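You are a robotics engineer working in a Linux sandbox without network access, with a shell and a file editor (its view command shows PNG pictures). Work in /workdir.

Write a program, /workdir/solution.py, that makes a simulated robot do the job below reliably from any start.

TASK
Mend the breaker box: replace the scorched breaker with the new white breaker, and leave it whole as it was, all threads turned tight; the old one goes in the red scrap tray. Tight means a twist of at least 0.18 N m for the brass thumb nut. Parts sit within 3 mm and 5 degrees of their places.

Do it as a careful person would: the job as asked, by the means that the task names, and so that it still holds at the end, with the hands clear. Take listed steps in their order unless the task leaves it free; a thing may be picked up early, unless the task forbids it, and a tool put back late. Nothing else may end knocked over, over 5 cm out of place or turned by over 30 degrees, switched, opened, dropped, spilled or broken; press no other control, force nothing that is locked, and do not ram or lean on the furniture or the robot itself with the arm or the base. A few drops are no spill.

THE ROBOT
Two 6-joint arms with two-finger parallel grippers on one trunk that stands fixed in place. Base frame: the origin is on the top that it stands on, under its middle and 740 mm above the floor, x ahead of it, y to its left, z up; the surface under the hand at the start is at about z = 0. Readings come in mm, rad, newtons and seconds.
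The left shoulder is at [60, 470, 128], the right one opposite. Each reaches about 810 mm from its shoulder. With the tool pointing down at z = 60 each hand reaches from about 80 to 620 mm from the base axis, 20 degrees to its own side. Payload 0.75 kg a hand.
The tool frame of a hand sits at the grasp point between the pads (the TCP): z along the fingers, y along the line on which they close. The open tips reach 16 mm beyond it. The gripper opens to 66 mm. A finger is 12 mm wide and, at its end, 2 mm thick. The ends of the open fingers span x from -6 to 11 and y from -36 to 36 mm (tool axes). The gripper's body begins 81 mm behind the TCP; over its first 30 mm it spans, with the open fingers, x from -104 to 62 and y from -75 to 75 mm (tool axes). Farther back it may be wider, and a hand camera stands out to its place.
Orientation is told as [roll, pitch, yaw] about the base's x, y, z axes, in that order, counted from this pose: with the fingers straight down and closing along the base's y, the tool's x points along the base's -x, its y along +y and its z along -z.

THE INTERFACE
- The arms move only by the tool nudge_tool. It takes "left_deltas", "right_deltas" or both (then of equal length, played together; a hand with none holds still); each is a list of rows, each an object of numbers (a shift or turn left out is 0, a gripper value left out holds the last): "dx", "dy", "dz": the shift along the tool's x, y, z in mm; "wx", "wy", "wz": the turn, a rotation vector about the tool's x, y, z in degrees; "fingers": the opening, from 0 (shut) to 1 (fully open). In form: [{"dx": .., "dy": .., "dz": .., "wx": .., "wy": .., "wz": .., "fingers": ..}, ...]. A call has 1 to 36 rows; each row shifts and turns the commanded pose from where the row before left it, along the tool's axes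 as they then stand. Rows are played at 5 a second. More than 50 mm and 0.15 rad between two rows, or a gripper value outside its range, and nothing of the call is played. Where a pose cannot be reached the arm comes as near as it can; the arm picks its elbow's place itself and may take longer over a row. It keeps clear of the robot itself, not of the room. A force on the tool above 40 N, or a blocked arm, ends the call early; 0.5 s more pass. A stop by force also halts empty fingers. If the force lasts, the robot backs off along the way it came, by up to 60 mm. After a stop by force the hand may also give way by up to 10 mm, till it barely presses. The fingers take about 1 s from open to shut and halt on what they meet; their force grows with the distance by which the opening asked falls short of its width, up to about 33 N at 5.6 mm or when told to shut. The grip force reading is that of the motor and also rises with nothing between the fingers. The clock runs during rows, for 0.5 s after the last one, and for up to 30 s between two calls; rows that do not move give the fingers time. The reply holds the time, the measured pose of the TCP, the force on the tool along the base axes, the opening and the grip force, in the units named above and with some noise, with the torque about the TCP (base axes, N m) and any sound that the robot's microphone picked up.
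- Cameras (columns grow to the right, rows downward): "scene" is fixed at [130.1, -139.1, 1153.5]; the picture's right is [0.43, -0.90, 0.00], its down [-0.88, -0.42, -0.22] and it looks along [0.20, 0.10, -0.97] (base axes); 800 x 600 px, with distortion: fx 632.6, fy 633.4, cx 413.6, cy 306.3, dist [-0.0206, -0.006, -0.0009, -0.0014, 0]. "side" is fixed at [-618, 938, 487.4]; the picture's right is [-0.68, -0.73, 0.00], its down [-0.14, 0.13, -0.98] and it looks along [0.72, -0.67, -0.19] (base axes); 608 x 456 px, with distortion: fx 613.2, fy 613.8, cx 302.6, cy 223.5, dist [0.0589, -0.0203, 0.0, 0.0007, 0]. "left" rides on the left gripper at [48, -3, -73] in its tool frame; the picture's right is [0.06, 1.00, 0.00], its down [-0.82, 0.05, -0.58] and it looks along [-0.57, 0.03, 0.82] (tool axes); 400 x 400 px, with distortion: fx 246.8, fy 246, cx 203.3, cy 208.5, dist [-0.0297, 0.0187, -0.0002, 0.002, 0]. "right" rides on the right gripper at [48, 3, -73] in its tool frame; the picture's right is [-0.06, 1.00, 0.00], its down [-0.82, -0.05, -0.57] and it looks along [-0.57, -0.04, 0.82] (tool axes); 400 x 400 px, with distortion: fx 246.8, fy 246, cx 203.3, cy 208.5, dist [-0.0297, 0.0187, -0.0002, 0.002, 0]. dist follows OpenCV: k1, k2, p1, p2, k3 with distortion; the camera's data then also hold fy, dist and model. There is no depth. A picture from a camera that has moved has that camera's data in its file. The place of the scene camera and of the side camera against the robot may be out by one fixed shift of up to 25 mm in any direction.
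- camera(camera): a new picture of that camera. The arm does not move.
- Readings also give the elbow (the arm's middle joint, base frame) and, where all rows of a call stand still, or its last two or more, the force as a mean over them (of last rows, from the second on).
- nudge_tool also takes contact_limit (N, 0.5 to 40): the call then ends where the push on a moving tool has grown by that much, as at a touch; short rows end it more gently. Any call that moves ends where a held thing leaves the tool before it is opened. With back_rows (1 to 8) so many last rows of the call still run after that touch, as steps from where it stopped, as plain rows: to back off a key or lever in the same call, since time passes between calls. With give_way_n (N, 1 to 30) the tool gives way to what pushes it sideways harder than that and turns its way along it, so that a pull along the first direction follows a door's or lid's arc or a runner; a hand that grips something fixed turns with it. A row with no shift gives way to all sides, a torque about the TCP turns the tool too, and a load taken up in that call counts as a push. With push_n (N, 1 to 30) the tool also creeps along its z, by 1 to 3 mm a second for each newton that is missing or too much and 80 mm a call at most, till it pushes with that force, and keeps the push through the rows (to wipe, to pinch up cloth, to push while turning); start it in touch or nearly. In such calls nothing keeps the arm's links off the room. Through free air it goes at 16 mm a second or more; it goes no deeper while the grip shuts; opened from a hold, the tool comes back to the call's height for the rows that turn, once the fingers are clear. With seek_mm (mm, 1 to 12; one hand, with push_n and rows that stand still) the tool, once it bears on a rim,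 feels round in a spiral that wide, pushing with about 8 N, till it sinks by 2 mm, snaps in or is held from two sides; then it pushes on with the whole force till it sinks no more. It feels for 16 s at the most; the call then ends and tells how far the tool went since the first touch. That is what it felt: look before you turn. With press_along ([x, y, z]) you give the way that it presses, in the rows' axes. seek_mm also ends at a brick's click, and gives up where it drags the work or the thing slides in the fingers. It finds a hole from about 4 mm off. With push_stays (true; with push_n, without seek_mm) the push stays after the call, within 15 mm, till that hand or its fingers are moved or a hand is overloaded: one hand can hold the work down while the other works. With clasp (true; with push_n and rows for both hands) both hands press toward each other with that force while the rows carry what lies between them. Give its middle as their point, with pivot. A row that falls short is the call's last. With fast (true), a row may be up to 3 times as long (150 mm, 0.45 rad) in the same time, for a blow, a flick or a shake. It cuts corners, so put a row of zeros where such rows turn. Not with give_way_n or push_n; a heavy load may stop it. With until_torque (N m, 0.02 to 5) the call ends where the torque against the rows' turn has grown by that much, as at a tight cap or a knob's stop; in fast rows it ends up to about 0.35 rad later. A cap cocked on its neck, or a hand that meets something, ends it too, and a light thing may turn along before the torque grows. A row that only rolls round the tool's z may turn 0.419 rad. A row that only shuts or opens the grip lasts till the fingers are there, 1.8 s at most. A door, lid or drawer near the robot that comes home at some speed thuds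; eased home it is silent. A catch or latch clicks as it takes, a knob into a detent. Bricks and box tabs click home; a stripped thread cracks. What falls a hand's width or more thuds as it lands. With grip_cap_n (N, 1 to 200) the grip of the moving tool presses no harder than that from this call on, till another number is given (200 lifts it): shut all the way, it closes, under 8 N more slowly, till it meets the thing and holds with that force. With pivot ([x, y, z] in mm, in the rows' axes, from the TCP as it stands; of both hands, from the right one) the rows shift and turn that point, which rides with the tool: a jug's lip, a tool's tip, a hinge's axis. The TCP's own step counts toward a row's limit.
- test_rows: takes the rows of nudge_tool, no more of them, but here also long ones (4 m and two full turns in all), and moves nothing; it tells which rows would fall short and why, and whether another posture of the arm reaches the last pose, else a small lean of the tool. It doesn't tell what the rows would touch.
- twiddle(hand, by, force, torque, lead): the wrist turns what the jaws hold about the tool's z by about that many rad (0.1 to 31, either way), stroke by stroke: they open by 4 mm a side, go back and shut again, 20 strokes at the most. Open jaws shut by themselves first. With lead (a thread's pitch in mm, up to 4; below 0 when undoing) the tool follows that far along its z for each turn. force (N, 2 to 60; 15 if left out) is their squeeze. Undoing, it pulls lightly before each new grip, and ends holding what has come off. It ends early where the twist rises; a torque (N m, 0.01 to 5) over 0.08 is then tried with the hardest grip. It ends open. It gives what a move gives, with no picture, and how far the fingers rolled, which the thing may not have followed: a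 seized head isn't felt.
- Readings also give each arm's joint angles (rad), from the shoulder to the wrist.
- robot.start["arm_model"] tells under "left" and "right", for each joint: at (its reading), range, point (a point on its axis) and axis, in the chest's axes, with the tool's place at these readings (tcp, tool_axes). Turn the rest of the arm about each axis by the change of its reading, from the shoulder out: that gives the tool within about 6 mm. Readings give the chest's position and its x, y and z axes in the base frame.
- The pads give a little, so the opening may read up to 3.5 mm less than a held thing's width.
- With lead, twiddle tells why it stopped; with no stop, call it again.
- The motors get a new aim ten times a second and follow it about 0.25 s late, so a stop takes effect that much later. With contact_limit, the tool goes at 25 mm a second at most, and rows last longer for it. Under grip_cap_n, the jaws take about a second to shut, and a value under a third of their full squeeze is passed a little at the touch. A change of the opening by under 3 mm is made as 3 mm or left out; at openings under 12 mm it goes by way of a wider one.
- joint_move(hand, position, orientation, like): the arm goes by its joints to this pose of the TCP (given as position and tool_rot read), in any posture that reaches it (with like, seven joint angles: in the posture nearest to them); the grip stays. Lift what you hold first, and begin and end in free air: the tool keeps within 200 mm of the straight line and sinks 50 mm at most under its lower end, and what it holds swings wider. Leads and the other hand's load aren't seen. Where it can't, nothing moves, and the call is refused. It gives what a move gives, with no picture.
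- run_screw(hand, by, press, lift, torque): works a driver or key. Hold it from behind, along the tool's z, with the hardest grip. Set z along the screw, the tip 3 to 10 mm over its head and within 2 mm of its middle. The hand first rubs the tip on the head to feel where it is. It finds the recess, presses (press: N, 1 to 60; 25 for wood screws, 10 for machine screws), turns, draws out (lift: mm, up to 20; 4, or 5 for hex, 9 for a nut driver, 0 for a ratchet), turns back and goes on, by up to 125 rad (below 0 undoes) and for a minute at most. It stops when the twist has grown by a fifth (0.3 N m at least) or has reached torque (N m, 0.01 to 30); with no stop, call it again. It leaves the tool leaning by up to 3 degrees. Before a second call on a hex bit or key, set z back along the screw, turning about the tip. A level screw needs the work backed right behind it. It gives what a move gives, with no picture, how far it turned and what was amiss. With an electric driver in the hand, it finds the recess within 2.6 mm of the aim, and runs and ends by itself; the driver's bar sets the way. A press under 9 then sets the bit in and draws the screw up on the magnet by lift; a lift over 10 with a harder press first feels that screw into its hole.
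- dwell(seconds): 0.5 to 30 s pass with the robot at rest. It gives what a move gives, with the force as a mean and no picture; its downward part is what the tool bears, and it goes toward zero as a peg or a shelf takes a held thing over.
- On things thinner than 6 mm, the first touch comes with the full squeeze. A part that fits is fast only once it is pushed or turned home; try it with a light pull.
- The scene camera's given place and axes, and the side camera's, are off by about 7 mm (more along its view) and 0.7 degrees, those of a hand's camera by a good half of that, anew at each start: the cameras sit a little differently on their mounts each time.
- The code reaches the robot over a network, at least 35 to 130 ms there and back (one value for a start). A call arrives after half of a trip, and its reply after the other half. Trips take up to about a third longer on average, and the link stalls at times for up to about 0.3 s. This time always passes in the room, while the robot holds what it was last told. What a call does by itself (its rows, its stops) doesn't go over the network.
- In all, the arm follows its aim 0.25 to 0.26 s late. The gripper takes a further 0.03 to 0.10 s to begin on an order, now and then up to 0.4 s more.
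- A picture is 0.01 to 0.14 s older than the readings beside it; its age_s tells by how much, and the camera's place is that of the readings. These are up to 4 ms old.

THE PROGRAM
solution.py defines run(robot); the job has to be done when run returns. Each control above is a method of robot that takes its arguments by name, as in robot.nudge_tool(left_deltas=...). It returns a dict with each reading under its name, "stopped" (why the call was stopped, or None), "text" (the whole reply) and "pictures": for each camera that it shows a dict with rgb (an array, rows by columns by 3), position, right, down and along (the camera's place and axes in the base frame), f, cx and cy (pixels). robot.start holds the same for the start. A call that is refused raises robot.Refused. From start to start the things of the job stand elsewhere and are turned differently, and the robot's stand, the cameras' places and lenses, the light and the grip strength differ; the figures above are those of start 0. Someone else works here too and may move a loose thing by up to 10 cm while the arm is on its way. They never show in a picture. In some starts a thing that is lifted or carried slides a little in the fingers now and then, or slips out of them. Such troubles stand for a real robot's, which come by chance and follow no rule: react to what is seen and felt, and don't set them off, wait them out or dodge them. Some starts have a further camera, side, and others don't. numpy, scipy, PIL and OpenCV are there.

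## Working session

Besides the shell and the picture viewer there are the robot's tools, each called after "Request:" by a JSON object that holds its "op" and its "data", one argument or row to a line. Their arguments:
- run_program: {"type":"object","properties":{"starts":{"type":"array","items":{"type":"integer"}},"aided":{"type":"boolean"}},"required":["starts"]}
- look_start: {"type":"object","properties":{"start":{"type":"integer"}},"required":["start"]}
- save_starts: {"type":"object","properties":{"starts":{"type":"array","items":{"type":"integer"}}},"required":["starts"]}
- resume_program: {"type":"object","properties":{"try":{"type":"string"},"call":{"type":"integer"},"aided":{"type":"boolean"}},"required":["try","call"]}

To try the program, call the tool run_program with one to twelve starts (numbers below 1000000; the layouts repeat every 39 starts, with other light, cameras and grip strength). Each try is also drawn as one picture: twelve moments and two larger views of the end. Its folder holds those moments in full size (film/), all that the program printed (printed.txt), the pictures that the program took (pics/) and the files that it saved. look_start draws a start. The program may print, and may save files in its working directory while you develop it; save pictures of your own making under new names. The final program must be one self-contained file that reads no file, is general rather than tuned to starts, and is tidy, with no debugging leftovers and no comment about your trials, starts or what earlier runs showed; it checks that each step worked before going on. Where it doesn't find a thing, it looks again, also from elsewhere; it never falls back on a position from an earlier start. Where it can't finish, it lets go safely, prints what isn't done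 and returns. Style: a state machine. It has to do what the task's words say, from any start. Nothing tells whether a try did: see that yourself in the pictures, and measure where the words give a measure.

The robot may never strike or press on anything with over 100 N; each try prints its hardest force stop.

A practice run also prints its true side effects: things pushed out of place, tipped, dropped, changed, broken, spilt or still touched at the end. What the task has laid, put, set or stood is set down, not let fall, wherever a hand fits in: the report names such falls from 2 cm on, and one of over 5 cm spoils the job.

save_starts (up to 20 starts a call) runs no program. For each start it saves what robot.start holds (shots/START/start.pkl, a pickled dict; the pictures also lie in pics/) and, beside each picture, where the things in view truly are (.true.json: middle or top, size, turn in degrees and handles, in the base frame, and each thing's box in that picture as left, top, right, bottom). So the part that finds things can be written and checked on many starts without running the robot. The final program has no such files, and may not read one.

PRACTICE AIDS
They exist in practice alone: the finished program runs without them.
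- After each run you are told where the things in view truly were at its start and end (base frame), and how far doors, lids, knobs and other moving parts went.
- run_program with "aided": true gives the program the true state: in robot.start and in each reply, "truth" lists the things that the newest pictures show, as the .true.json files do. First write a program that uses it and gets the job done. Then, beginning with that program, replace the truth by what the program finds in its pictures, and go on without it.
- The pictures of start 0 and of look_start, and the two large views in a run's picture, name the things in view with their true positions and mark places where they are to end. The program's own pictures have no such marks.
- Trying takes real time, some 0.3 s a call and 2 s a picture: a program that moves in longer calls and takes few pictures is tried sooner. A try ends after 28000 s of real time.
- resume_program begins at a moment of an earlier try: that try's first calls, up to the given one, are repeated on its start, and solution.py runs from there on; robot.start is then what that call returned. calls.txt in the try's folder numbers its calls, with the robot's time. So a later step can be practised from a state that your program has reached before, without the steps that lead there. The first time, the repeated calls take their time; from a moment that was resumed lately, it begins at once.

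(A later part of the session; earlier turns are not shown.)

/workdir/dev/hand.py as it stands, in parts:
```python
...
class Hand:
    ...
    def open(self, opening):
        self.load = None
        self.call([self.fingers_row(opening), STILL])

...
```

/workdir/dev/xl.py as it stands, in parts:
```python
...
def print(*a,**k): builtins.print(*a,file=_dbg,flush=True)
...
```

```bash
cd /workdir; cat dev/hand.py
```

```text
# --------------------------------------------------------------------------
# Moving: a hand with soft joints whose readings are corrected by its camera.
# --------------------------------------------------------------------------
FULL_OPENING = 66.0
FINGER_EDGES = (((8.4, 1.9, 15.9), (13.4, 12.7, -8.8), 14),      # outline of one finger; y from its pad
                ((8.4, -0.1, 15.9), (-1.4, -0.1, 15.9), 6),
                ((-1.4, -0.1, 15.9), (-22.1, 5.7, -40.8), 22))
FINGER_HULL = np.array([(9.6, -1, 17), (-3, -1, 17), (-28, 6, -50), (-28, 60, -50), (19, 60, -50), (19, 28, -32)])
MOUNTS = {"left": pose((48, -3, -73), turn((-0.4902, -0.4611, 1.4598))),
          "right": pose((48, 3, -73), turn((-0.4691, -0.4983, 1.5745)))}
JOINTS = [0, 1, 3, 4, 5, 6]
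JOINT_PLAY = np.radians([0.15, 0.8, 0.55, 0.14, 0.3, 0.2])       # how far a joint trails its aim, at first guess
JOINT_JERK = np.radians([0.05, 0.14, 0.12, 0.07, 0.12, 0.14])    # scatter of a step that goes on the same way
JOINT_STILL = np.radians([0.015, 0.03, 0.03, 0.05, 0.04, 0.08])  # smaller steps are left out
ELBOW_ROOM = 22.0                                                # how far an elbow may stand out beyond its shoulder
STILL = {"dx": 0.0}


class Trouble(Exception):
    """A step did not work."""


class Kinematics:
    def __init__(self, start, side):
        model, chest = start["arm_model"][side], pose(start["chest position"], np.array(start["chest axes"]).T)
        self.at, self.range = np.array(model["at"])[JOINTS], np.array(model["range"])[JOINTS]
        self.points = apply(chest, model["point"])[JOINTS]
        self.axes = unit(np.array(model["axis"])[JOINTS] @ chest[:3, :3].T)
        self.tool = chest @ pose(model["tcp"], Rotation.from_matrix(np.array(model["tool_axes"]).T).as_matrix())
        self.shoulder = self.points[1]
        self.mirror = np.sign(self.axes[0, 2])                   # the sense of the first and the last joint

    def forward(self, angles):
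        """The tool's pose, its slope by each joint, and the elbow's place."""
        T, axes, points = np.eye(4), [], []
        for axis, point, spin in zip(self.axes, self.points, turn(self.axes * (angles - self.at)[:, None])):
            axes.append(T[:3, :3] @ axis)
            points.append(apply(T, point))
            T = T @ pose(point - spin @ point, spin)
        T = T @ self.tool
        return T, np.hstack([np.cross(axes, T[:3, 3] - np.array(points)), axes]).T, points[2]

    def inverse(self, goal, angles):
        """Joint angles near the given ones for a tool pose, or None."""
        for _ in range(40):
            T, slope, _ = self.forward(angles)
            miss = np.r_[goal[:3, 3] - T[:3, 3], turn_vector(goal[:3, :3] @ T[:3, :3].T)]
            if np.abs(miss / spread(0.01, 0.002)).max() < 1:
                return angles
            step = np.linalg.lstsq(slope, miss, rcond=None)[0]
            angles = angles + step * min(1.0, 0.35 / np.abs(step).max())
        return None

    def allows(self, angles, margin=0.03):
        return (angles is not None and (angles > self.range[:, 0] + margin).all() and (angles < self.range[:, 1] - margin).all()
                and abs(self.forward(angles)[2][1]) < abs(self.shoulder[1]) + ELBOW_ROOM)


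class Hand:
    def __init__(self, robot, side):
        self.robot, self.side = robot, side
        self.arm = Kinematics(robot.start, side)
        self.mount = MOUNTS[side]
        self.shift, self.tilt = np.zeros(3), np.eye(3)       # true pose against the read one
        self.width_offset = 0.0
        self.sag, self.play = np.zeros(6), JOINT_PLAY.copy()  # aim less angle is the sag plus or less the play
        self.lag_doubt = np.array([np.diag([play, 0.3 * play]) ** 2 for play in JOINT_PLAY])
        self.going = np.zeros(6)                             # the way each joint went last; 0 amid its play
        self.load, self.grasp = None, None                   # the part held, and its pose in the tool frame
        self.read(robot.start)
        self.aim = self.angles.copy()

    def read(self, reply):
        self.reply = reply
        axes = Rotation.from_euler("xyz", reply[self.side + "_tool_rot"]).as_matrix() @ TOOL_DOWN
        self.reading = pose(reply[self.side + "_position"], axes)
        rounded = np.array(reply[self.side + "_joint angles"])[JOINTS]
        exact = self.arm.inverse(self.reading, rounded)
        self.angles = rounded if exact is None else exact
        self.width = reply[self.side + "_grip_width"] + self.width_offset
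        self.force = np.array(reply[self.side + "_contact_force"])
        self.twist = reply[self.side + "_wrist_torque"][2]

    @property
    def pose(self):
        return pose(self.reading[:3, 3] + self.shift, self.tilt @ self.reading[:3, :3])

    @property
    def yaw(self):
        return yaw_of(self.pose @ pose(axes=TOOL_DOWN))

    @property
    def wrist(self):
        """The roll of the wrist in degrees, clockwise as seen from above."""
        return self.arm.mirror * math.degrees(self.angles[5])

    def as_read(self, T):
        return pose(T[:3, 3] - self.shift, self.tilt.T @ T[:3, :3])

    def correct(self, true_pose):
        self.shift = true_pose[:3, 3] - self.reading[:3, 3]
        self.tilt = turn(turn_vector(true_pose[:3, :3] @ self.reading[:3, :3].T))

    # ---- planning ----

    def posture(self, goal):
        """The joint angles with the elbow up that give a true pose, or None."""
        goal = self.as_read(goal)
        heading = math.atan2(*(goal[:3, 3] - self.arm.shoulder)[1::-1])
        roll = math.radians(wrap(math.degrees(heading) - yaw_of(goal @ pose(axes=TOOL_DOWN))))
        angles = self.arm.inverse(goal, np.array([self.arm.mirror * heading, 0.3, 1.5, 0.0, 1.35, self.arm.mirror * roll]))
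        return angles if self.arm.allows(angles) else None

    def within_reach(self, goal):
        """The goal, with the fingers leant away from the shoulder as far as the reach asks."""
        axis = np.cross(unit((goal[:3, 3] - self.arm.shoulder) * (1, 1, 0)), (0, 0, 1))
        for lean in np.radians(np.arange(0, 31, 3)):
            leant = pose(goal[:3, 3], turn(lean * axis) @ goal[:3, :3])
            angles = self.posture(leant)
            if angles is not None and angles[2] > 0.45:
                return leant
        return goal

    def way_to(self, goal, step, angle_step=5.5):
        """Joint angles along the straight way to a true pose, turning round the side that the wrist allows."""
        goal, start = self.as_read(goal), self.reading
        spin = turn_vector(goal[:3, :3] @ start[:3, :3].T)
        line = goal[:3, 3] - start[:3, 3]
        size = np.linalg.norm(spin)
        for spin in (spin, spin * (1 - 2 * math.pi / size)) if size > 0.5 else (spin,):
            count = max(1, math.ceil(np.linalg.norm(line) / step), math.ceil(np.degrees(np.linalg.norm(spin)) / angle_step))
            way = [self.angles]
            for part in np.arange(1, count + 1) / count:
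                way.append(self.arm.inverse(pose(start[:3, 3] + part * line, turn(part * spin) @ start[:3, :3]), way[-1]))
                if not self.arm.allows(way[-1]):
                    break
            else:
                return way[1:]
        return None

    # ---- moving ----

    def call(self, rows, **options):
        """Play rows; returns why they stopped early, or None."""
        self.read(self.robot.nudge_tool(**{self.side + "_deltas": rows}, **options))
        stop = self.reply["stopped"] or next((key for key in self.reply if "out of reach" in key), None)
        if stop or "push_n" in options:
            self.aim, self.going = self.slack(), np.zeros(6)
        return stop

    def slack(self):
        """The aim that leaves each joint amid its play."""
        return self.angles + self.sag

    def rows_to(self, aim):
        def rows_for(change):
            twist = to_twist(change)
            if np.linalg.norm(twist[:3]) > 48 or np.linalg.norm(twist[3:]) > 0.145:
                half = from_twist(twist / 2)
                return rows_for(half) + rows_for(inv(half) @ change)
            return [dict(zip(("dx", "dy", "dz", "wx", "wy", "wz"), np.r_[twist[:3], np.degrees(twist[3:])].tolist()))]

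        before, self.aim = self.aim, aim
        return rows_for(inv(self.arm.forward(before)[0]) @ self.arm.forward(aim)[0])

    def follow(self, way, opening=None, rest=0, free=True, **options):
        """Pass through joint angles, each joint's aim leading by its play."""
        if way is None:
            raise Trouble("the %s hand cannot reach its goal" % self.side)
        before, at, going, rows = self.angles, self.angles, np.zeros(6), []
        for angles in way:
            moving = np.abs(angles - at) > JOINT_STILL
            going, at = np.where(moving, np.sign(angles - at), going), np.where(moving, angles, at)
            rows += self.rows_to(np.where(moving, angles + self.sag + going * self.play, self.aim))
        self.going = np.where(going == 0, self.going, going)
        if opening is not None:
            rows[0]["fingers"] = opening / FULL_OPENING
        rows += [STILL] * rest
        for first in range(0, len(rows), 36):
            stop = self.call(rows[first:first + 36], **options)
            if stop:
                raise Trouble("the %s hand was stopped: %s" % (self.side, stop))
        if free:
            self.learn_play(going, self.angles - before)

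    def learn_play(self, going, gone):
        """A Kalman step on the sag and the play of each joint that was told to go."""
        self.lag_doubt[:, 0, 0] += ((0.1 + 2.5 * np.abs(gone).max()) * JOINT_PLAY) ** 2
        self.lag_doubt[:, 1, 1] += (0.04 * JOINT_PLAY) ** 2
        for j in np.flatnonzero(going):
            way, doubt = going[j], self.lag_doubt[j]
            surprise = self.aim[j] - self.angles[j] - self.sag[j] - way * self.play[j]
            if -0.003 < gone[j] * way < JOINT_STILL[j]:
                surprise = way * max(way * surprise + JOINT_JERK[j], 0.0)
            linked = doubt @ (1, way)
            gain = linked / (linked @ (1, way) + JOINT_JERK[j] ** 2)
            self.sag[j] += gain[0] * surprise
            self.play[j] = np.clip(self.play[j] + gain[1] * surprise, 0.4 * JOINT_PLAY[j], 1.8 * JOINT_PLAY[j])
            doubt -= np.outer(gain, linked)

    def move(self, goal, step=30.0, **options):
        """Go straight to a true pose."""
        self.follow(self.way_to(goal, step), **options)

    def swing(self, goal, **options):
        """Go to about a true pose through free air, all joints turning evenly."""
        end = self.posture(self.within_reach(goal))
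        count = 0 if end is None else math.ceil(np.abs((end - self.angles) / (0.06, 0.06, 0.08, 0.12, 0.12, 0.13)).max())
        self.follow(np.linspace(self.angles, end, count + 1)[1:] if count else None, **options)

    def miss(self, goal, point=(0, 0, 0)):
        """The twist that would bring a point of the tool to where the goal has it."""
        now = self.pose
        return np.r_[apply(goal, point) - apply(now, point), turn_vector(goal[:3, :3] @ now[:3, :3].T)]

    def adjust(self, goal, limits, point=(0, 0, 0), **options):
        """One small move toward a goal, by those joints that bring more than they scatter."""
        slope = self.arm.forward(self.angles)[1]
        slope[:3] += np.cross(slope[3:].T, self.pose[:3, :3] @ point).T
        slope, miss = slope / limits[:, None], self.miss(goal, point) / limits

        def plan(used):
            step = np.linalg.lstsq(slope * used, miss, rcond=1e-7)[0] * used
            scatter = np.where(step * self.going > 0, JOINT_JERK, JOINT_JERK + 0.15 * JOINT_PLAY) * used
            return ((miss - slope @ step) ** 2).sum() + ((slope * scatter) ** 2).sum(), step

        step = min(map(plan, np.array(list(itertools.product((0, 1), repeat=6)))[1:]), key=lambda each: each[0])[1]
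        self.follow([self.angles + step * min(1.0, 0.12 / np.abs(step).max())], **options)

    def settle(self, goal, across=1.0, height=2.0, angle=0.8, point=(0, 0, 0), tries=10):
        """Adjust until the hand is within these limits of the goal; tells whether it is."""
        limits = spread((across, across, height), angle)
        for left in range(tries, -1, -1):
            miss = self.miss(goal, point) / limits
            if max(np.hypot(*miss[:2]), abs(miss[2]), np.linalg.norm(miss[3:])) <= 1:
                return True
            if left:
                self.adjust(goal, limits, point)
        return False

    def fingers_row(self, opening):
        return {"fingers": opening / FULL_OPENING}

    def roll_rows(self, degrees, step=23.5):
        """Rows that turn the wrist alone; above 0 is clockwise as seen from above."""
        count = math.ceil(abs(degrees) / step)
        self.aim[5] += self.arm.mirror * math.radians(degrees)
        self.going[5] = self.arm.mirror * np.sign(degrees)
        return [{"wz": degrees / count}] * count

    def relax_rows(self):
        """Rows that take the strain off the joints, so that a jolt moves none of them."""
        self.going = np.zeros(6)
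        return self.rows_to(self.slack())

    def open(self, opening):
        self.load = None
        self.call([self.fingers_row(opening), STILL])

    def shut(self, force):
        self.call(self.relax_rows() + [self.fingers_row(0), STILL], grip_cap_n=force)

    # ---- its camera ----

    def look(self):
        view = View(self.robot.camera(camera=self.side)["pictures"][self.side], self.pose @ self.mount)
        for side in (-1, 1):
            hull = view.project(apply(self.pose, (FINGER_HULL + (0, self.width / 2, 0)) * (1, side, 1)))
            cv2.fillConvexPoly(view.free, cv2.convexHull(np.round(hull).astype(np.int32)), 0)
        return view

    def find_camera(self):
        """Fit the camera's place on the hand to the outline of the fingers at three openings; tells whether it fits."""
        shots = []
        for opening in (18.0, 42.0, FULL_OPENING):
            self.open(opening)
            self.call([STILL])
            shots.append((View(self.robot.camera(camera=self.side)["pictures"][self.side]), self.width - self.width_offset))
        parts = [np.linspace(0.15, 0.9, count)[:, None] for *_, count in FINGER_EDGES]
        line = np.vstack([np.add(a, part * np.subtract(b, a)) for (a, b, _), part in zip(FINGER_EDGES, parts)])
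        along = np.vstack([np.tile(unit(np.subtract(b, a)), (count, 1)) for a, b, count in FINGER_EDGES])

        def both(points, width=0.0):
            return np.vstack([(points + (0, width / 2, 0)) * (1, side, 1) for side in (-1, 1)])

        def outline(view, width, v):
            view.camera = pose(v[:3] + MOUNTS[self.side][:3, 3], turn(v[3:6]) @ MOUNTS[self.side][:3, :3])
            pixels, normals = view.normals(both(line, width + v[6]), both(along))
            inside = view.project(both(np.tile((-3.0, 10.0, -10.0), (len(line), 1)), width))
            return pixels, normals * np.sign(((pixels - inside) * normals).sum(1, keepdims=True))

        def misses(v):
            return np.concatenate([((outline(*shot, v)[0] - found) * normals).sum(1)
                                   for shot, (found, normals) in zip(shots, edges)])

        doubt, v = np.r_[spread(4.0, 0.25), 0.4], np.zeros(7)
        grid = np.stack(np.meshgrid(*[np.arange(-15, 15.1, 1.5)] * 3), -1).reshape(-1, 1, 3)
        score = 0.0
        for view, width in shots:
            normals = outline(view, width, v)[1]
            pixels = view.project((both(line, width) - grid).reshape(-1, 3)).reshape(len(grid), -1, 2)
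            rise = view.colours_at(pixels + 4 * normals).max(2) - view.colours_at(pixels - 4 * normals).max(2)
            score = score + np.clip(rise, -20, 60).sum(1)
        v[:3] = grid[score.argmax(), 0]
        for reach in (7, 4, 2):
            edges = []
            for view, width in shots:
                pixels, normals = outline(view, width, v)
                offsets, steps, _ = view.steps(pixels, normals, reach)
                rise = np.maximum(steps.mean(2), 0)
                weight = rise ** 4 * (np.abs(offsets - offsets[rise.argmax(1), None]) < 2.1) + 1e-9
                edges.append((pixels + normals * ((weight @ offsets) / weight.sum(1))[:, None], normals))
            v = least_squares(lambda v: np.r_[np.arcsinh(misses(v) / 0.4), 0.5 * v / doubt], v, x_scale=doubt).x
        if (np.abs(misses(v)) < 0.7).mean() < 0.7:
            return False
        outline(*shots[0], v)
        self.mount, self.width_offset = shots[0][0].camera, v[6]
        return True
```

```bash
cd /workdir; cat dev/old/job0.py; cat dev/dv.py dev/xl.py dev/harness.py dev/rec.py dev/bx.sh dev/lg.py
```

```text
GRASPS={'cover':(hand_pose(-49.85,-2,50.5,90),26,200),'busbar':(hand_pose(6,0,33.5,0),52,200),'old breaker':(hand_pose(0,3,65,90),58,200),'new breaker':(hand_pose(0,3,65,90),58,200),
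        'left nut':(hand_pose(0,0,20.5,-90)@pose((-2.5,0,0)),36,200),'right nut':(hand_pose(0,0,20.5,0)@pose((-2.5,0,0)),36,200)}
TRUE={'cover':'grey breaker cover','busbar':'orange busbar','old breaker':'scorched breaker','new breaker':'new white breaker','left nut':'brass thumb nut','right nut':'brass thumb nut'}
class Job:
    def __init__(self, robot):
        self.robot=robot
        self.hands={s:Hand(robot,s) for s in('left','right')}
        self.box=BOX; self.fitted={'cover','left nut','right nut','old breaker','busbar'}; self.places={}
    def tr(self,name): return truth(self.robot,TRUE[name])
    def solid(self):
        return joined((SOLIDS['case'],(0,0,0)),*[(SOLIDS[n],HOMES[n]) for n in sorted(self.fitted)])
    def home(self,name): return self.box@pose(HOMES[name])
    def see_load(self,H,v):
        if not H.load: return []
        f=fit(v,SOLIDS[H.load],H.pose@H.grasp,spread((2,.7,2),(1.5,4,1.5)),[(self.solid(),self.box)],pivot=H.pose)
        print('  load %.2f %d'%(f.share,f.count),tw(inv(H.pose)@f.pose@inv(H.grasp)),f.error[:3],np.degrees(f.error[3:]))
        if f.share>.35: H.grasp=inv(H.pose)@f.pose
        return [(SOLIDS[H.load],H.pose@H.grasp)]
    def fix(self,H,wide=False,quiet=False):
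        v=H.look(); others=self.see_load(H,v); S=self.solid()
        f=align(v,S,self.box,others=others) if wide else fit(v,S,self.box,spread(3,1.5),others,pivot=H.pose)
        if f.share>.4 and f.count>100:
            G=self.box@inv(f.pose); H.correct(G@H.pose); v.camera=G@v.camera
        if not quiet or f.share<.5: print('  fix %.2f %d'%(f.share,f.count),H.shift,np.degrees(turn_vector(H.tilt)))
        return v
    def spot(self,H,name,wide=False):
        v=H.look(); T=self.places[name]; big=name in('cover','new breaker'); t=3 if big else .4
        doubt=spread((6,6,3),(t,8 if name=='busbar' else t,6))
        f=align(v,SOLIDS[name],T,30,doubt=doubt) if wide else fit(v,SOLIDS[name],T,doubt)
        print('  spot %.2f %d'%(f.share,f.count),tw(inv(T)@f.pose))
        if big:
            self.places[name]=levelled(f.pose,T[2,3]); H.correct(self.places[name]@inv(f.pose)@H.pose)
        else: self.places[name]=f.pose
    def rest(self,H):
        s=1 if H.side=='left' else -1
        H.swing(hand_pose(310,s*440,290,0))
    def setup(self):
        for H in self.hands.values(): self.rest(H)
        for H in self.hands.values(): print(H.find_camera(),H.mount[:3,3],H.width_offset)
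        self.robot.camera(camera='scene')
        return 'left_off'
    def settle(self,H,*a,**k):
        n=len(self.robot.log); ok=H.settle(*a,**k); print('  settle',ok,len(self.robot.log)-n,H.miss(a[0],k.get('point',(0,0,0)))*[1,1,1,57.3,57.3,57.3])
    def reach_in(self,H,name,T):
        g,opening,force=GRASPS[name]; G=T@g
        H.swing(shifted(G,dz=65),opening=opening,rest=1); self.fix(H,True)
        H.move(shifted(G,dz=28)); self.fix(H); self.settle(H,shifted(G,dz=24),.8,4,.8)
        H.move(G,step=6); self.settle(H,G,.8,1.5,.8)
    def take_out(self,H,name,lift):
        self.reach_in(H,name,self.home(name)); self.fix(H); H.shut(GRASPS[name][2]); show(H,'shut')
        self.fitted.discard(name); H.load,H.grasp=name,inv(H.pose)@self.home(name)
        T=H.pose; H.move(shifted(T,dz=20),step=3,free=False); show(H,'up'); H.move(shifted(T,dz=lift),step=8); show(H,'up'); self.fix(H)
    def lower(self,H,T,push=2):
        G=T@inv(H.grasp); H.move(shifted(G,dz=20),step=20); self.settle(H,shifted(G,dz=15),1.5,4,1); H.move(shifted(G,dz=4),step=5); H.call([STILL]*6,push_n=push); show(H,'down')
    def put(self,H,name,T):
        self.places[name]=levelled(H.pose@H.grasp,T[2,3]); H.open(GRASPS[name][1]); H.look(); H.move(shifted(H.pose,dz=25),step=10); H.look(); print(self.tr(name)); H.move(shifted(H.pose,dz=15)); H.swing(shifted(H.pose,dx=20*(name=='cover'),dz=160-H.pose[2,3]))
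    def stroke(self,H,G,start,by,force):
        H.call([H.fingers_row(34)]+H.roll_rows(start-H.wrist))
        H.settle(G@hand_pose(0,0,0,H.yaw-yaw_of(G)),1,2,1.2)
        H.call(H.relax_rows()+[H.fingers_row(0)]+H.roll_rows(by),grip_cap_n=force)
    def nut_off(self,side):
        H=self.hands[side]; s=1 if side=='left' else -1; name=side+' nut'; B=self.box
        H.swing(B@hand_pose(0,s*100,160,-s*90),opening=34,rest=1); self.fix(H,True)
        H.move(B@hand_pose(0,s*81,118,-s*90)); self.fix(H); self.settle(H,B@hand_pose(0,s*81,114,-s*90),.8,4,.8)
        H.move(B@hand_pose(0,s*81,95.5,-s*90),step=5)
        self.fitted.discard(name)
        for k in range(7): self.stroke(H,B@flat(0,s*81,95+k*.9),162,-324,20)
        H.call([H.fingers_row(34)]+H.roll_rows((H.yaw+s*90)%360)); self.fix(H)
        self.settle(H,B@hand_pose(0,s*81,99.5,H.yaw)@pose((-2.5,0,0)),1,1.5,1.2)
        T=H.pose; H.shut(200); H.load,H.grasp=name,inv(T)@shifted(self.home(name),dz=6)
        H.move(shifted(T,dz=30),step=3,free=False); self.fix(H)
        T=B@flat(0,165,12) if s>0 else flat(150,-55,0); yaw=-90 if s>0 else 0
        H.move(hand_pose(T[0,3],T[1,3],135,yaw)); T=levelled(H.pose@H.grasp,T[2,3]); self.lower(H,T); self.fix(H); self.put(H,name,T)
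    def left_off(self):
        self.nut_off('left'); self.rest(self.hands['left']); return 'right_off'
    def right_off(self):
        self.nut_off('right'); return 'cover_off'
    def cover_off(self):
        H=self.hands['right']; self.take_out(H,'cover',62); T=flat(105,-195,0)
        H.move(shifted(T@inv(H.grasp),dz=105),step=20); self.lower(H,T); self.put(H,'cover',T)
        return 'bus_off'
    def bus_off(self):
        H=self.hands['right']; self.take_out(H,'busbar',50); T=self.box@flat(-125-6.5-3,50,0)
        H.move(shifted(T@inv(H.grasp),dz=105),step=25); self.fix(H,True); H.move(shifted(T@inv(H.grasp),dz=25),step=20); v=self.fix(H)
        E=self.box@flat(-125,50,0); f=fit(v,BOARD_EDGE,E,spread((4,.01,.3),(.1,.01,1)),[(SOLIDS['busbar'],H.pose@H.grasp)],TABLE); print('edge',f.share,f.count,tw(inv(E)@f.pose))
        T=levelled(f.pose,0)@flat(-6.5-3,0,0); self.lower(H,T,1); self.fix(H); print(tw(inv(T)@H.pose@H.grasp))
        H.move(H.pose@pose((-3,0,0)),step=1,free=False); self.fix(H); print(tw(inv(T)@H.pose@H.grasp)); self.put(H,'busbar',T)
        return 'old_off'
    def old_off(self):
        H=self.hands['right']; self.take_out(H,'old breaker',82); t=truth(self.robot,'red scrap tray')[0]; T=flat(t[0][0],t[0][1],16)
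        H.move(shifted(T@inv(H.grasp),dz=86),step=25); self.lower(H,T); self.put(H,'old breaker',T)
        return 'new_take'
    def pick(self,H,name):
        g,opening,force=GRASPS[name]
        H.swing(shifted(self.places[name]@g,dz=max(70,165-(self.places[name]@g)[2,3])),opening=opening,rest=1)
        H.move(shifted(self.places[name]@g,dz=60),rest=1)
        if name not in('cover','new breaker'): self.fix(H,True)
        self.spot(H,name,True)
        H.move(shifted(self.places[name]@g,dz=30)); self.spot(H,name); G=self.places[name]@g; self.settle(H,shifted(G,dz=26),.8,4,.8)
        H.move(G,step=6); self.spot(H,name); G=self.places[name]@g; self.settle(H,G,.8,1.5,.8)
        T=H.pose; H.shut(force); show(H,'shut'); H.load,H.grasp=name,inv(T)@self.places[name]
        H.move(shifted(H.pose,dz=20),step=6); self.see_load(H,H.look()); print(self.tr(name))
    def new_take(self):
        H=self.hands['right']; (x,y,z),yaw,_=self.tr('new breaker')[0]; self.places['new breaker']=flat(x,y,12,yaw+90)
        self.pick(H,'new breaker'); H.move(H.within_reach(shifted(H.pose,dz=175-H.pose[2,3])))
        return 'new_in'
    def hover(self,H,name,height,across=.5):
        def goal(h): return shifted(self.home(name),dz=h)@inv(H.grasp)
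        H.move(goal(height+12),step=25,rest=1); self.fix(H,True)
        H.move(goal(height+4),step=5); self.fix(H)
        self.settle(H,goal(height),across,2.5,.5,point=H.grasp[:3,3]); self.fix(H)
        self.settle(H,goal(height),across,2.5,.5,point=H.grasp[:3,3])
    def sink(self,H,name,heights,across=.5):
        for h in heights:
            G=shifted(self.home(name),dz=h)@inv(H.grasp); H.adjust(G,spread((across,across,2),.5),H.grasp[:3,3],free=False)
            print(h,tw(inv(self.home(name))@H.pose@H.grasp),H.force,extra(H.reply) or '')
            if H.force[2]>10: break
    def press(self,H,name,forces,rows=8):
        for n in forces:
            H.call([STILL]*rows,push_n=n); print('push',n,tw(inv(self.home(name))@H.pose@H.grasp),H.force,extra(H.reply) or ''); self.fix(H); print(tw(inv(self.home(name))@H.pose@H.grasp),self.tr(name))
    def leave(self,H,name):
        H.open(GRASPS[name][1]); self.fitted.add(name); H.move(shifted(H.pose,dz=25),step=8); self.fix(H); print(self.tr(name)); H.move(shifted(H.pose,dz=160-H.pose[2,3]))
    def new_in(self):
        H=self.hands['right']; name='new breaker'; self.hover(H,name,77)
        self.sink(H,name,(72,67,62,56,48,40,30,20,12,6)); self.fix(H); self.press(H,name,(4,8,14,20)); self.leave(H,name)
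        return 'bus_take'
    def bus_take(self):
        H=self.hands['right']; self.pick(H,'busbar'); H.move(shifted(H.pose,dz=150-H.pose[2,3])); return 'bus_in'
    def bus_in(self):
        H=self.hands['right']; name='busbar'; H.move(shifted(self.home(name),dz=60)@inv(H.grasp)); self.hover(H,name,13)
        self.sink(H,name,(10,7,4)); self.fix(H); self.press(H,name,(4,8,14,20)); self.leave(H,name)
        return 'cover_take'
    def cover_take(self):
        H=self.hands['right']; self.pick(H,'cover'); H.move(shifted(H.pose,dz=160-H.pose[2,3])); return 'cover_in'
    def cover_in(self):
        H=self.hands['right']; name='cover'; H.move(shifted(self.home(name),dz=66)@inv(H.grasp),step=20); self.hover(H,name,30)
        self.sink(H,name,(26,22,18,14,9,4)); self.fix(H); self.press(H,name,(3,)); self.leave(H,name)
        return 'right_take'
    def right_take(self):
        H=self.hands['right']; self.pick(H,'right nut'); H.move(shifted(H.pose,dz=140-H.pose[2,3])); return 'right_in'
    def right_in(self):
        H=self.hands['right']; name='right nut'; H.move(self.box@hand_pose(0,-81,140,90)); H.grasp=H.grasp@flat(0,0,0,-yaw_of(inv(self.box)@H.pose@H.grasp))
        self.hover(H,name,22,.4)
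        self.sink(H,name,(19,16,13,10),.4); self.fix(H); self.press(H,name,(2,))
        return 'right_turn'
    def right_turn(self):
        H=self.hands['right']; name='right nut'; B=self.box
        H.open(34); H.load=None; self.fix(H); print(self.tr(name))
        for k in range(5):
            self.stroke(H,B@flat(0,-81,100-k*.9),-162,324,15); show(H,'turn'); H.look(); print(self.tr(name))
        return None
    def torque_test(self):
        H=self.hands['right']; name='right nut'; B=self.box
        self.stroke(H,B@flat(0,-81,95.5),-162,324,15); H.look(); print(self.tr(name)[1])
        self.stroke(H,B@flat(0,-81,95),-162,170,15); H.look(); print(self.tr(name)[1])
        for cap,n in ((15,26),(200,22)):
            H.call([H.fingers_row(0),STILL,STILL,STILL],grip_cap_n=cap)
            for k in range(n):
                H.call(H.roll_rows(6 if cap==15 else 4)+[STILL]*2); r=H.reply; H.look()
                print(cap,'wrist %.1f lag %.1f tq %.2f grip %.1f w %.1f'%(H.wrist,np.degrees(H.aim[5]-H.angles[5]),H.twist,r['right_grip_force'],H.width),self.tr(name)[1],extra(r) or '')
    def torque_test2(self):
        H=self.hands['right']; name='right nut'; B=self.box
        self.stroke(H,B@flat(0,-81,94.5),-162,324,20); H.look(); print(self.tr(name)[1])
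        H.call([H.fingers_row(34)]+H.roll_rows(-162-H.wrist))
        self.settle(H,B@hand_pose(0,-81,93,H.yaw),1,1.5,1.2); H.shut(200)
        for k in range(2):
            stop=H.call(H.roll_rows(160,6),until_torque=.12); r=H.reply; H.look()
            print('wrist %.1f tq %.2f w %.1f'%(H.wrist,H.twist,H.width),self.tr(name)[1],stop)
            if stop: break
        H.call([H.fingers_row(34)]+H.roll_rows(-20-H.wrist)); self.fix(H); print(self.tr(name)[1])
        self.settle(H,B@hand_pose(0,-81,92.5,H.yaw)@pose((-2.5,0,0)),1,1.5,1.2); H.shut(200)
        for k in range(22):
            H.call(H.roll_rows(3)+[STILL]*3); r=H.reply; H.look()
            print('wrist %.1f lag %.1f tq %.2f grip %.1f w %.1f'%(H.wrist,np.degrees(H.aim[5]-H.angles[5]),H.twist,r['right_grip_force'],H.width),self.tr(name)[1],extra(r) or '')
# dev helpers
import sys,pickle,os,glob,time
for _f in ('head','geom','vis','hand','parts'): exec(open(f'/workdir/dev/{_f}.py').read())
np.set_printoptions(precision=1,suppress=True,linewidth=200)
def tw(T): v=to_twist(T); return np.r_[v[:3],np.degrees(v[3:])]
def rd(rep,side): return pose(rep[side+'_position'],Rotation.from_euler('xyz',rep[side+'_tool_rot']).as_matrix()@TOOL_DOWN)
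def shots(path):
    log=pickle.load(open(path,'rb')); last=log[0]['rep']; out=[]
    for i,l in enumerate(log[1:],1):
        if l['name']=='camera':
            side=l['kw']['camera']
            out.append(dict(i=i,side=side,tag=l.get('tag'),pic=l['rep']['pictures'][side],rep=last,truth=l['rep'].get('truth')))
        elif 'left_position' in l['rep']: last=l['rep']
    return out
def handview(s,mount,T=None):
    T=rd(s['rep'],s['side']) if T is None else T; v=View(s['pic'],T@mount); w=s['rep'][s['side']+'_grip_width']
    v.free[v.shadow([apply(T,(FINGER_HULL+(0,w/2,0))*(1,k,1)) for k in(-1,1)])]=0; return v
def draw(view,items,sc=2,rot=True,txt='',others=()):
    im=(255*(view.smooth[...,::-1]/255.)**.7).astype(np.uint8); im=cv2.resize(im,None,fx=sc,fy=sc,interpolation=cv2.INTER_CUBIC)
    for k,(solid,T) in enumerate(items):
        if T is None: continue
        o=Outline(view,solid,T,[x for j,x in enumerate(items) if j!=k and x[1] is not None]+list(others))
        if len(o.points)==0: continue
        px,n,off,w=o.edges(view,T,2); ok=((np.abs(off)<.9)&(w>.1)).any(1)
        for u,g in zip(px,ok): cv2.circle(im,tuple(int(round(((v+.5)*sc-.5)*16)) for v in u),16 if sc>1.3 else 10,(0,255,0) if g else (255,0,255),-1,cv2.LINE_AA,4)
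    if rot and im.shape[0]==im.shape[1]: im=cv2.rotate(im,cv2.ROTATE_180)
    cv2.putText(im,txt,(4,16),0,.5,(0,255,255),1); return im
def mont(ims,cols,out='/workdir/tmp/a.png'):
    h=max(i.shape[0] for i in ims); w=max(i.shape[1] for i in ims)
    ims=[cv2.copyMakeBorder(i,0,h-i.shape[0],0,w-i.shape[1],0) for i in ims]
    while len(ims)%cols: ims.append(np.zeros_like(ims[0]))
    cv2.imwrite(out,np.vstack([np.hstack(ims[i:i+cols]) for i in range(0,len(ims),cols)]))
# dev: experiment layer
import pickle,builtins
_dbg=open('dbg.txt','w')
def print(*a,**k): builtins.print(*a,file=_dbg,flush=True)
say=builtins.print
np.set_printoptions(precision=1,suppress=True,linewidth=200)
BOX=flat(318,-45,0)
def align(view,solid,T,reach=45,ground=None,others=(),doubt=spread(10,4)):
    C=view.camera; G=[C@pose(axes=turn((0,0,math.radians(a))))@inv(C)@T for a in(-4,0,4)]
    best=Fit(T)
    for sc,Tg,c,d in search(view,solid,G,reach,others,ground,keep=2):
        a,b=unit(view.rays([c,c+d])); Tg=pose(C[:3,3])@pose(axes=turn(np.cross(a,b)))@pose(-C[:3,3])@Tg
        f=fit(view,solid,Tg,doubt,others,ground,reaches=(10,8,5,3,2,2))
        if f.share>best.share: best=f
    return best
def extra(rep): return {k:v for k,v in rep.items() if v is not None and not k.startswith(('left_','right_','chest','right joints','left joints','text','pictures','truth','hardest','stops so','time_s'))}
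def tw(T): v=to_twist(T); return np.r_[v[:3],np.degrees(v[3:])]
def show(H,tag=''):
    T=H.pose; print(tag,T[:3,3],np.degrees(Rotation.from_matrix(T[:3,:3]@TOOL_DOWN).as_euler('xyz')),'f',H.force,'tq',H.twist,'w %.1f'%H.width,extra(H.reply) or '')
def truth(robot,name,k=None):
    for l in robot.log[::-1]:
        t=[x for x in l['rep'].get('truth',[]) if x['name']==name]
        if t: return [(x['centre'],x['yaw'],x['tilt']) for x in t]
JL=[]
_learn=Hand.learn_play
_follow=Hand.follow
def _f(self,way,*a,**k):
    g=self.going.copy(); b=self.angles.copy(); _follow(self,way,*a,**k)
    if len(way)==1 and k.get('free',True): JL.append((self.side,g,way[0]-b,self.angles-b,self.play.copy()))
Hand.follow=_f
def run(robot):
    robot=Rec(robot)
    try: main(robot)
    finally: robot.save(); pickle.dump(JL,open('joints.pkl','wb'))
import base64,copy
def snapshot(job):
    d={k:v for k,v in job.__dict__.items() if k not in('robot','hands') and not k.startswith('_')}
    hs={s:{k:v for k,v in H.__dict__.items() if k not in('robot','arm','reply')} for s,H in job.hands.items()}
    return pickle.dumps((d,hs))
def main(robot):
    base=0; state=FIRST
    if RESUME:
        state,base,blob,model=pickle.loads(base64.b64decode(RESUME)); state=THEN or state
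        robot.start={**model,**robot.start}
    job=Job(robot); model={k:v for k,v in robot.start.items() if k not in('pictures','truth','text')}
    if RESUME:
        d,hs=pickle.loads(blob); job.__dict__.update(d)
        for s,H in job.hands.items():
            H.__dict__.update(hs[s]); H.reply=robot.start; H.tilt=turn(turn_vector(H.tilt))
    marks=[]
    try:
        while state:
            n=base+len(robot.log)-1; marks.append((state,n,snapshot(job),model)); print('==',state,n)
            state=getattr(job,state)()
    except Exception as e:
        import traceback; m=('EXC',[(f.name,f.lineno) for f in traceback.extract_tb(e.__traceback__)][1:],repr(e)); print(*m); say(*m)
    finally:
        marks.append(('end',base+len(robot.log)-1,snapshot(job),model)); pickle.dump(marks,open('marks.pkl','wb'))
class Rec:
    """dev only: records every call"""
    def __init__(s, robot):
        s._r=robot; s.start=robot.start; s.Refused=robot.Refused; s.log=[dict(name='start',kw={},rep=robot.start)]; s.tag=''
    def __getattr__(s, n):
        f=getattr(s._r,n)
        def g(**kw):
            rep=f(**kw); s.log.append(dict(name=n,kw=kw,rep=rep,tag=s.tag)); return rep
        return g
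    def save(s):
        pickle.dump(s.log,open('log.pkl','wb'))
#!/bin/bash
# build an experiment:  bx.sh file [run state [then]]
cd /workdir; (cat dev/head.py dev/geom.py dev/vis.py dev/hand.py dev/parts.py dev/rec.py dev/xl.py dev/harness.py; python3 - $2 $3 $4 <<'P'
import sys,pickle,base64
a=sys.argv[1:]
print("FIRST='setup'")
if a:
    m=[m for m in pickle.load(open('runs/%s/marks.pkl'%a[0],'rb')) if m[0]==a[1]][-1]
    print('RESUME=%r'%base64.b64encode(pickle.dumps(m))); print('THEN=%r'%(a[2] if len(a)>2 else None)); print('resume',a[0],'call',m[1],file=sys.stderr)
else: print('RESUME=None')
P
cat $1) > solution.py; python3 -m py_compile solution.py
import pickle,sys,numpy as np
np.set_printoptions(precision=1,suppress=True,linewidth=220)
log=pickle.load(open('/workdir/runs/%s/log.pkl'%sys.argv[1],'rb'))
for i in range(int(sys.argv[2]),min(int(sys.argv[3]),len(log))):
    l=log[i]; r=l['rep']
    if l['name']=='camera': print(i,'cam',l['kw']['camera']); continue
    if l['name']!='nudge_tool': print(i,l['name'],l['kw']); continue
    s='left' if 'left_deltas' in l['kw'] else 'right'; d=l['kw'][s+'_deltas']
    print(i,s[0],len(d),np.array([sum(x.get(k,0) for x in d) for k in('dx','dy','dz','wx','wy','wz')]),[round(x['fingers']*66) for x in d if 'fingers' in x] or '',{k:v for k,v in l['kw'].items() if 'deltas' not in k} or '','->',r[s+'_position'],np.degrees(r[s+'_tool_rot']),'F',r[s+'_contact_force'],'tz',r[s+'_wrist_torque'][2],'w',r[s+'_grip_width'],r['time_s'],r['stopped'] or '',
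      {k:v for k,v in r.items() if not k.startswith(('left_','right_','chest','text','pictures','truth','stop','time','hardest'))} or '')
```

View /workdir/start0/pics/000_scene.png

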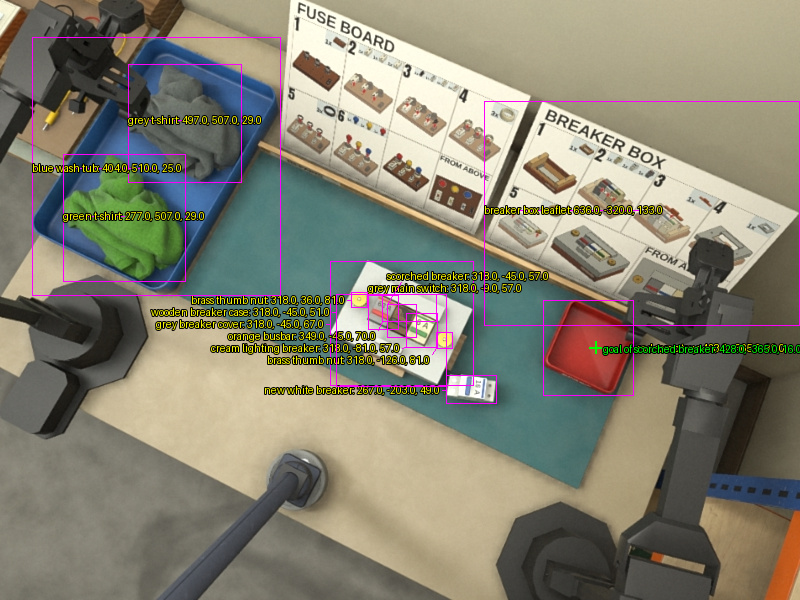

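```bash
cd /workdir; ls runs/014_start7 runs/014_start7/* | head -80; cat tmp/f1.py; ls tmp | head -100
```

```text
runs/014_start7/calls.txt
runs/014_start7/film.png
runs/014_start7/joints.pkl
runs/014_start7/log.pkl
runs/014_start7/marks.pkl
runs/014_start7/printed.txt
runs/014_start7/solution.py

runs/014_start7:
calls.txt
film
film.png
joints.pkl
log.pkl
marks.pkl
pics
printed.txt
solution.py

runs/014_start7/film:
00_0s.png
01_21s.png
02_51s.png
03_73s.png
04_99s.png
05_130s.png
06_177s.png
07_219s.png
08_276s.png
09_344s.png
10_446s.png
11_550s.png

runs/014_start7/pics:
000_left.json
000_left.png
000_right.json
000_right.png
000_scene.json
000_scene.png
000_side.json
000_side.png
006_left.json
006_left.png
009_left.json
009_left.png
013_left.json
013_left.png
016_right.json
016_right.png
020_right.json
020_right.png
023_right.json
023_right.png
024_scene.json
024_scene.png
026_left.json
026_left.png
029_left.json
029_left.png
129_left.json
129_left.png
137_left.json
137_left.png
143_left.json
143_left.png
146_left.json
146_left.png
148_left.json
148_left.png
153_right.json
153_right.png
155_right.json
155_right.png
186_right.json
186_right.png
193_right.json
193_right.png
200_right.json
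200_right.png
exec(open('/workdir/dev/dv.py').read())
import json
for n in range(40):
    st=pickle.load(open(f'shots/{n}/start.pkl','rb')); v=View(st['pictures']['scene'])
    tr={}
    for f in glob.glob(f'shots/{n}/pics/*.true.json'):
        j=json.load(open(f)); tr.update({t['name']:t for t in (j if isinstance(j,list) else j.get('things',j))})
    B=Bench(); out=[]; t0=time.time()
    for th,nm in ((B.case,'grey breaker cover'),(B.tray,'red scrap tray'),(B.new,'new white breaker')):
        P=B.patches(v,th,B.scene(th)); R=B.relief(without=th); c=np.array(tr[nm]['centre'])
        d=[np.linalg.norm((v.eye+v.ray(p)*(c[2]+10-v.eye[2])/v.ray(p)[2]-c)[:2]) for p in P]
        out.append('%s'%[int(x) for x in d[:4]])
        if th is B.case:
            T=flat(c[0],c[1],0); f=align(v,th.solid,[T],spread((25,25,15),1),40,[(BOARD,T)]); v.camera=T@inv(f.pose)@v.camera; th.place=T; out.append('reg %.2f %d'%(f.share,f.count))
    print(n,*out,'%.1f'%(time.time()-t0))
P2.pkl
a.png
b.png
c1.py
c2.py
f1.py
fing.pkl
m0.png
m1.png
m2.png
m3.png
t.py
v1.py
```

```bash
cd /workdir; ls runs/017_start7 runs/015_start7; cat runs/017_start7/dbg.txt 2>/dev/null | cut -c1-150 | head -40; grep -h -E "fix|load|spot" runs/014_start7/printed.txt | awk '{print $1,$2,$3}' | tr '\n' ';'
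```

```text
runs/015_start7:
calls.txt
dbg.txt
film
film.png
joints.pkl
log.pkl
marks.pkl
pics
printed.txt
solution.py

runs/017_start7:
calls.txt
dbg.txt
film
film.png
joints.pkl
log.pkl
marks.pkl
pics
printed.txt
solution.py
== torque_test2 492
([319.0, -127.0, 82.0], -36.0, 0)
  settle True 4 [-0.5 -0.1  0.2 -0.2  0.4  0.1]
wrist -1.3 tq 0.01 w 23.9 ([319.0, -127.0, 81.0], 164.0, 0) None
wrist 89.1 tq -0.14 w 23.9 ([319.0, -127.0, 81.0], 74.0, 0) stopped in row 16 (right hand): the torque grew by the amount asked; the commanded pose is
  fix 0.79 623 [-4.9  6.1 -0.1] [2.6 0.4 1.2]
([319.0, -127.0, 81.0], 74.0, 0)
  settle True 3 [ 0.7 -0.1  0.4 -0.8  0.4 -0.8]
wrist -20.3 lag 1.9 tq 0.22 grip 33.3 w 24.1 ([319.0, -127.0, 81.0], 74.0, 0) 
wrist -17.3 lag 1.9 tq 0.14 grip 32.7 w 24.1 ([319.0, -127.0, 81.0], 72.0, 0) 
wrist -15.0 lag 2.6 tq 0.27 grip 33.1 w 24.1 ([319.0, -127.0, 81.0], 70.0, 0) 
wrist -12.1 lag 2.8 tq 0.32 grip 32.9 w 24.1 ([319.0, -127.0, 81.0], 68.0, 0) 
wrist -9.4 lag 3.0 tq 0.33 grip 33.4 w 24.1 ([319.0, -127.0, 81.0], 65.0, 0) 
wrist -6.6 lag 3.2 tq 0.36 grip 33.1 w 24.1 ([319.0, -127.0, 81.0], 63.0, 0) 
wrist -3.8 lag 3.4 tq 0.43 grip 32.4 w 24.1 ([319.0, -127.0, 81.0], 61.0, 0) 
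wrist -0.9 lag 3.5 tq 0.45 grip 33.2 w 24.1 ([319.0, -127.0, 81.0], 59.0, 0) 
wrist 1.8 lag 3.8 tq 0.48 grip 32.8 w 24.1 ([319.0, -127.0, 81.0], 57.0, 0) 
wrist 5.1 lag 3.5 tq 0.42 grip 32.9 w 24.6 ([319.0, -127.0, 81.0], 57.0, 0) 
wrist 8.5 lag 3.1 tq 0.38 grip 33.7 w 24.8 ([319.0, -127.0, 81.0], 56.0, 0) 
wrist 11.6 lag 3.0 tq 0.38 grip 33.4 w 24.8 ([319.0, -127.0, 81.0], 56.0, 0) 
wrist 15.2 lag 2.4 tq 0.25 grip 32.7 w 24.8 ([319.0, -127.0, 81.0], 55.0, 0) 
wrist 18.4 lag 2.2 tq 0.32 grip 32.8 w 24.8 ([319.0, -127.0, 81.0], 55.0, 0) 
wrist 22.0 lag 1.6 tq 0.13 grip 33.1 w 24.8 ([319.0, -127.0, 81.0], 55.0, 0) 
wrist 25.1 lag 1.6 tq 0.11 grip 32.3 w 24.8 ([319.0, -127.0, 81.0], 55.0, 0) 
wrist 28.4 lag 1.2 tq 0.10 grip 32.7 w 24.6 ([319.0, -127.0, 81.0], 55.0, 0) 
wrist 31.6 lag 1.0 tq 0.05 grip 33.2 w 24.1 ([319.0, -127.0, 81.0], 55.0, 0) 
wrist 34.0 lag 1.6 tq 0.19 grip 32.8 w 24.1 ([319.0, -127.0, 81.0], 55.0, 0) 
wrist 36.0 lag 2.6 tq 0.32 grip 33.0 w 23.9 ([319.0, -127.0, 81.0], 55.0, 0) 
wrist 38.5 lag 3.1 tq 0.39 grip 33.3 w 24.1 ([319.0, -127.0, 81.0], 54.0, 0) 
wrist 40.5 lag 4.1 tq 0.57 grip 33.4 w 24.1 ([319.0, -127.0, 81.0], 54.0, 0) 
fix 0.76 816;fix 0.78 711;fix 0.79 630;load 0.71 35;fix 0.77 631;load 0.75 36;fix 1.00 51;fix 0.76 786;fix 0.73 716;fix 0.83 670;load 0.78 39;fix 0.80 620;load 0.64 32;fix 0.70 44;fix 0.87 444;fix 0.76 301;fix 0.60 165;load 0.61 68;fix 0.89 279;fix 0.88 632;fix 0.85 438;fix 0.81 319;load 0.68 84;fix 0.90 550;load 0.60 74;fix 0.74 595;load 0.59 73;fix 0.74 228;load 0.62 76;fix 0.62 107;load 0.62 76;fix 0.63 114;fix 0.92 883;fix 0.90 784;fix 0.83 585;load 0.77 147;fix 0.91 288;spot 0.89 254;spot 0.90 230;spot 0.79 198;load 0.79 88;load 1.00 16;fix 0.85 88;load 0.93 14;fix 0.94 308;load 1.00 12;fix 0.90 88;load 0.00 0;fix 0.98 118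;load 0.00 0;fix 0.79 19;load 0.00 0;fix 0.88 23;load 0.00 0;fix 0.79 19;load 0.00 0;fix 0.76 19;fix 0.78 50;fix 0.83 84;spot 0.77 33;spot 0.69 20;spot 0.86 18;load 0.34 12;load 0.00 0;fix 1.00 16;load 0.00 0;fix 0.91 20;load 0.00 0;fix 0.86 19;load 0.00 0;fix 0.86 19;load 0.21 3;fix 0.83 19;load 0.21 3;fix 0.78 18;load 0.19 3;fix 0.83 19;load 0.00 0;fix 0.70 16;fix 0.62 53;spot 0.73 107;spot 0.38 73;spot 0.27 38;load 0.26 19;load 0.15 6;fix 0.00 0;load 0.33 6;fix 0.00 0;load 0.29 6;fix 0.00 0;load 0.32 6;fix 0.00 0;load 0.55 16;fix 0.00 0;fix 0.00 0;fix 0.00 0;spot 0.00 0;spot 0.79 54;spot 0.60 40;load 0.00 0;load 0.00 0;fix 0.00 0;load 0.00 0;fix 0.00 0;load 0.00 0;fix 0.00 0;load 0.00 0;fix 0.00 0;load 0.00 0;fix 0.00 0;
```

```bash
cd /workdir; python3 - <<'P'
import pickle
log=pickle.load(open('runs/014_start7/log.pkl','rb'))
print(log[0]['rep']['truth'][0])
for t in log[24]['rep']['truth']: print(t['name'],t['centre'],t['yaw'],t['tilt'],t.get('size'))
l=[x for x in log if x['name']=='nudge_tool'][100]
print({k:v for k,v in l['rep'].items() if k not in('text','pictures','truth')})
print(list(l['rep']['pictures']))
P
```

```text
{'name': 'grey breaker cover', 'centre': [318.0, -45.0, 67.0], 'size': [204.0, 144.0, 48.0], 'yaw': -90.0, 'tilt': 0, 'foot_top_z': [43.0, 91.0]}
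grey breaker cover [318.0, -45.0, 67.0] -90.0 0 [204.0, 144.0, 48.0]
grey main switch [318.0, -9.0, 57.0] -90.0 0 [35.0, 80.0, 73.0]
new white breaker [434.0, -209.0, 49.0] 69.0 0 [35.0, 80.0, 73.0]
cream lighting breaker [318.0, -81.0, 57.0] -90.0 0 [35.0, 80.0, 73.0]
orange busbar [349.0, -45.0, 70.0] -90.0 0 [106.0, 13.0, 28.0]
brass thumb nut [318.0, 36.0, 81.0] -90.0 0 [26.0, 25.0, 16.0]
brass thumb nut [318.0, -126.0, 81.0] -90.0 0 [26.0, 25.0, 16.0]
scorched breaker [318.0, -45.0, 57.0] -90.0 0 [35.0, 80.0, 73.0]Traceback (most recent call last):
  File "<stdin>", line 4, in <module>
KeyError: 'centre'
```

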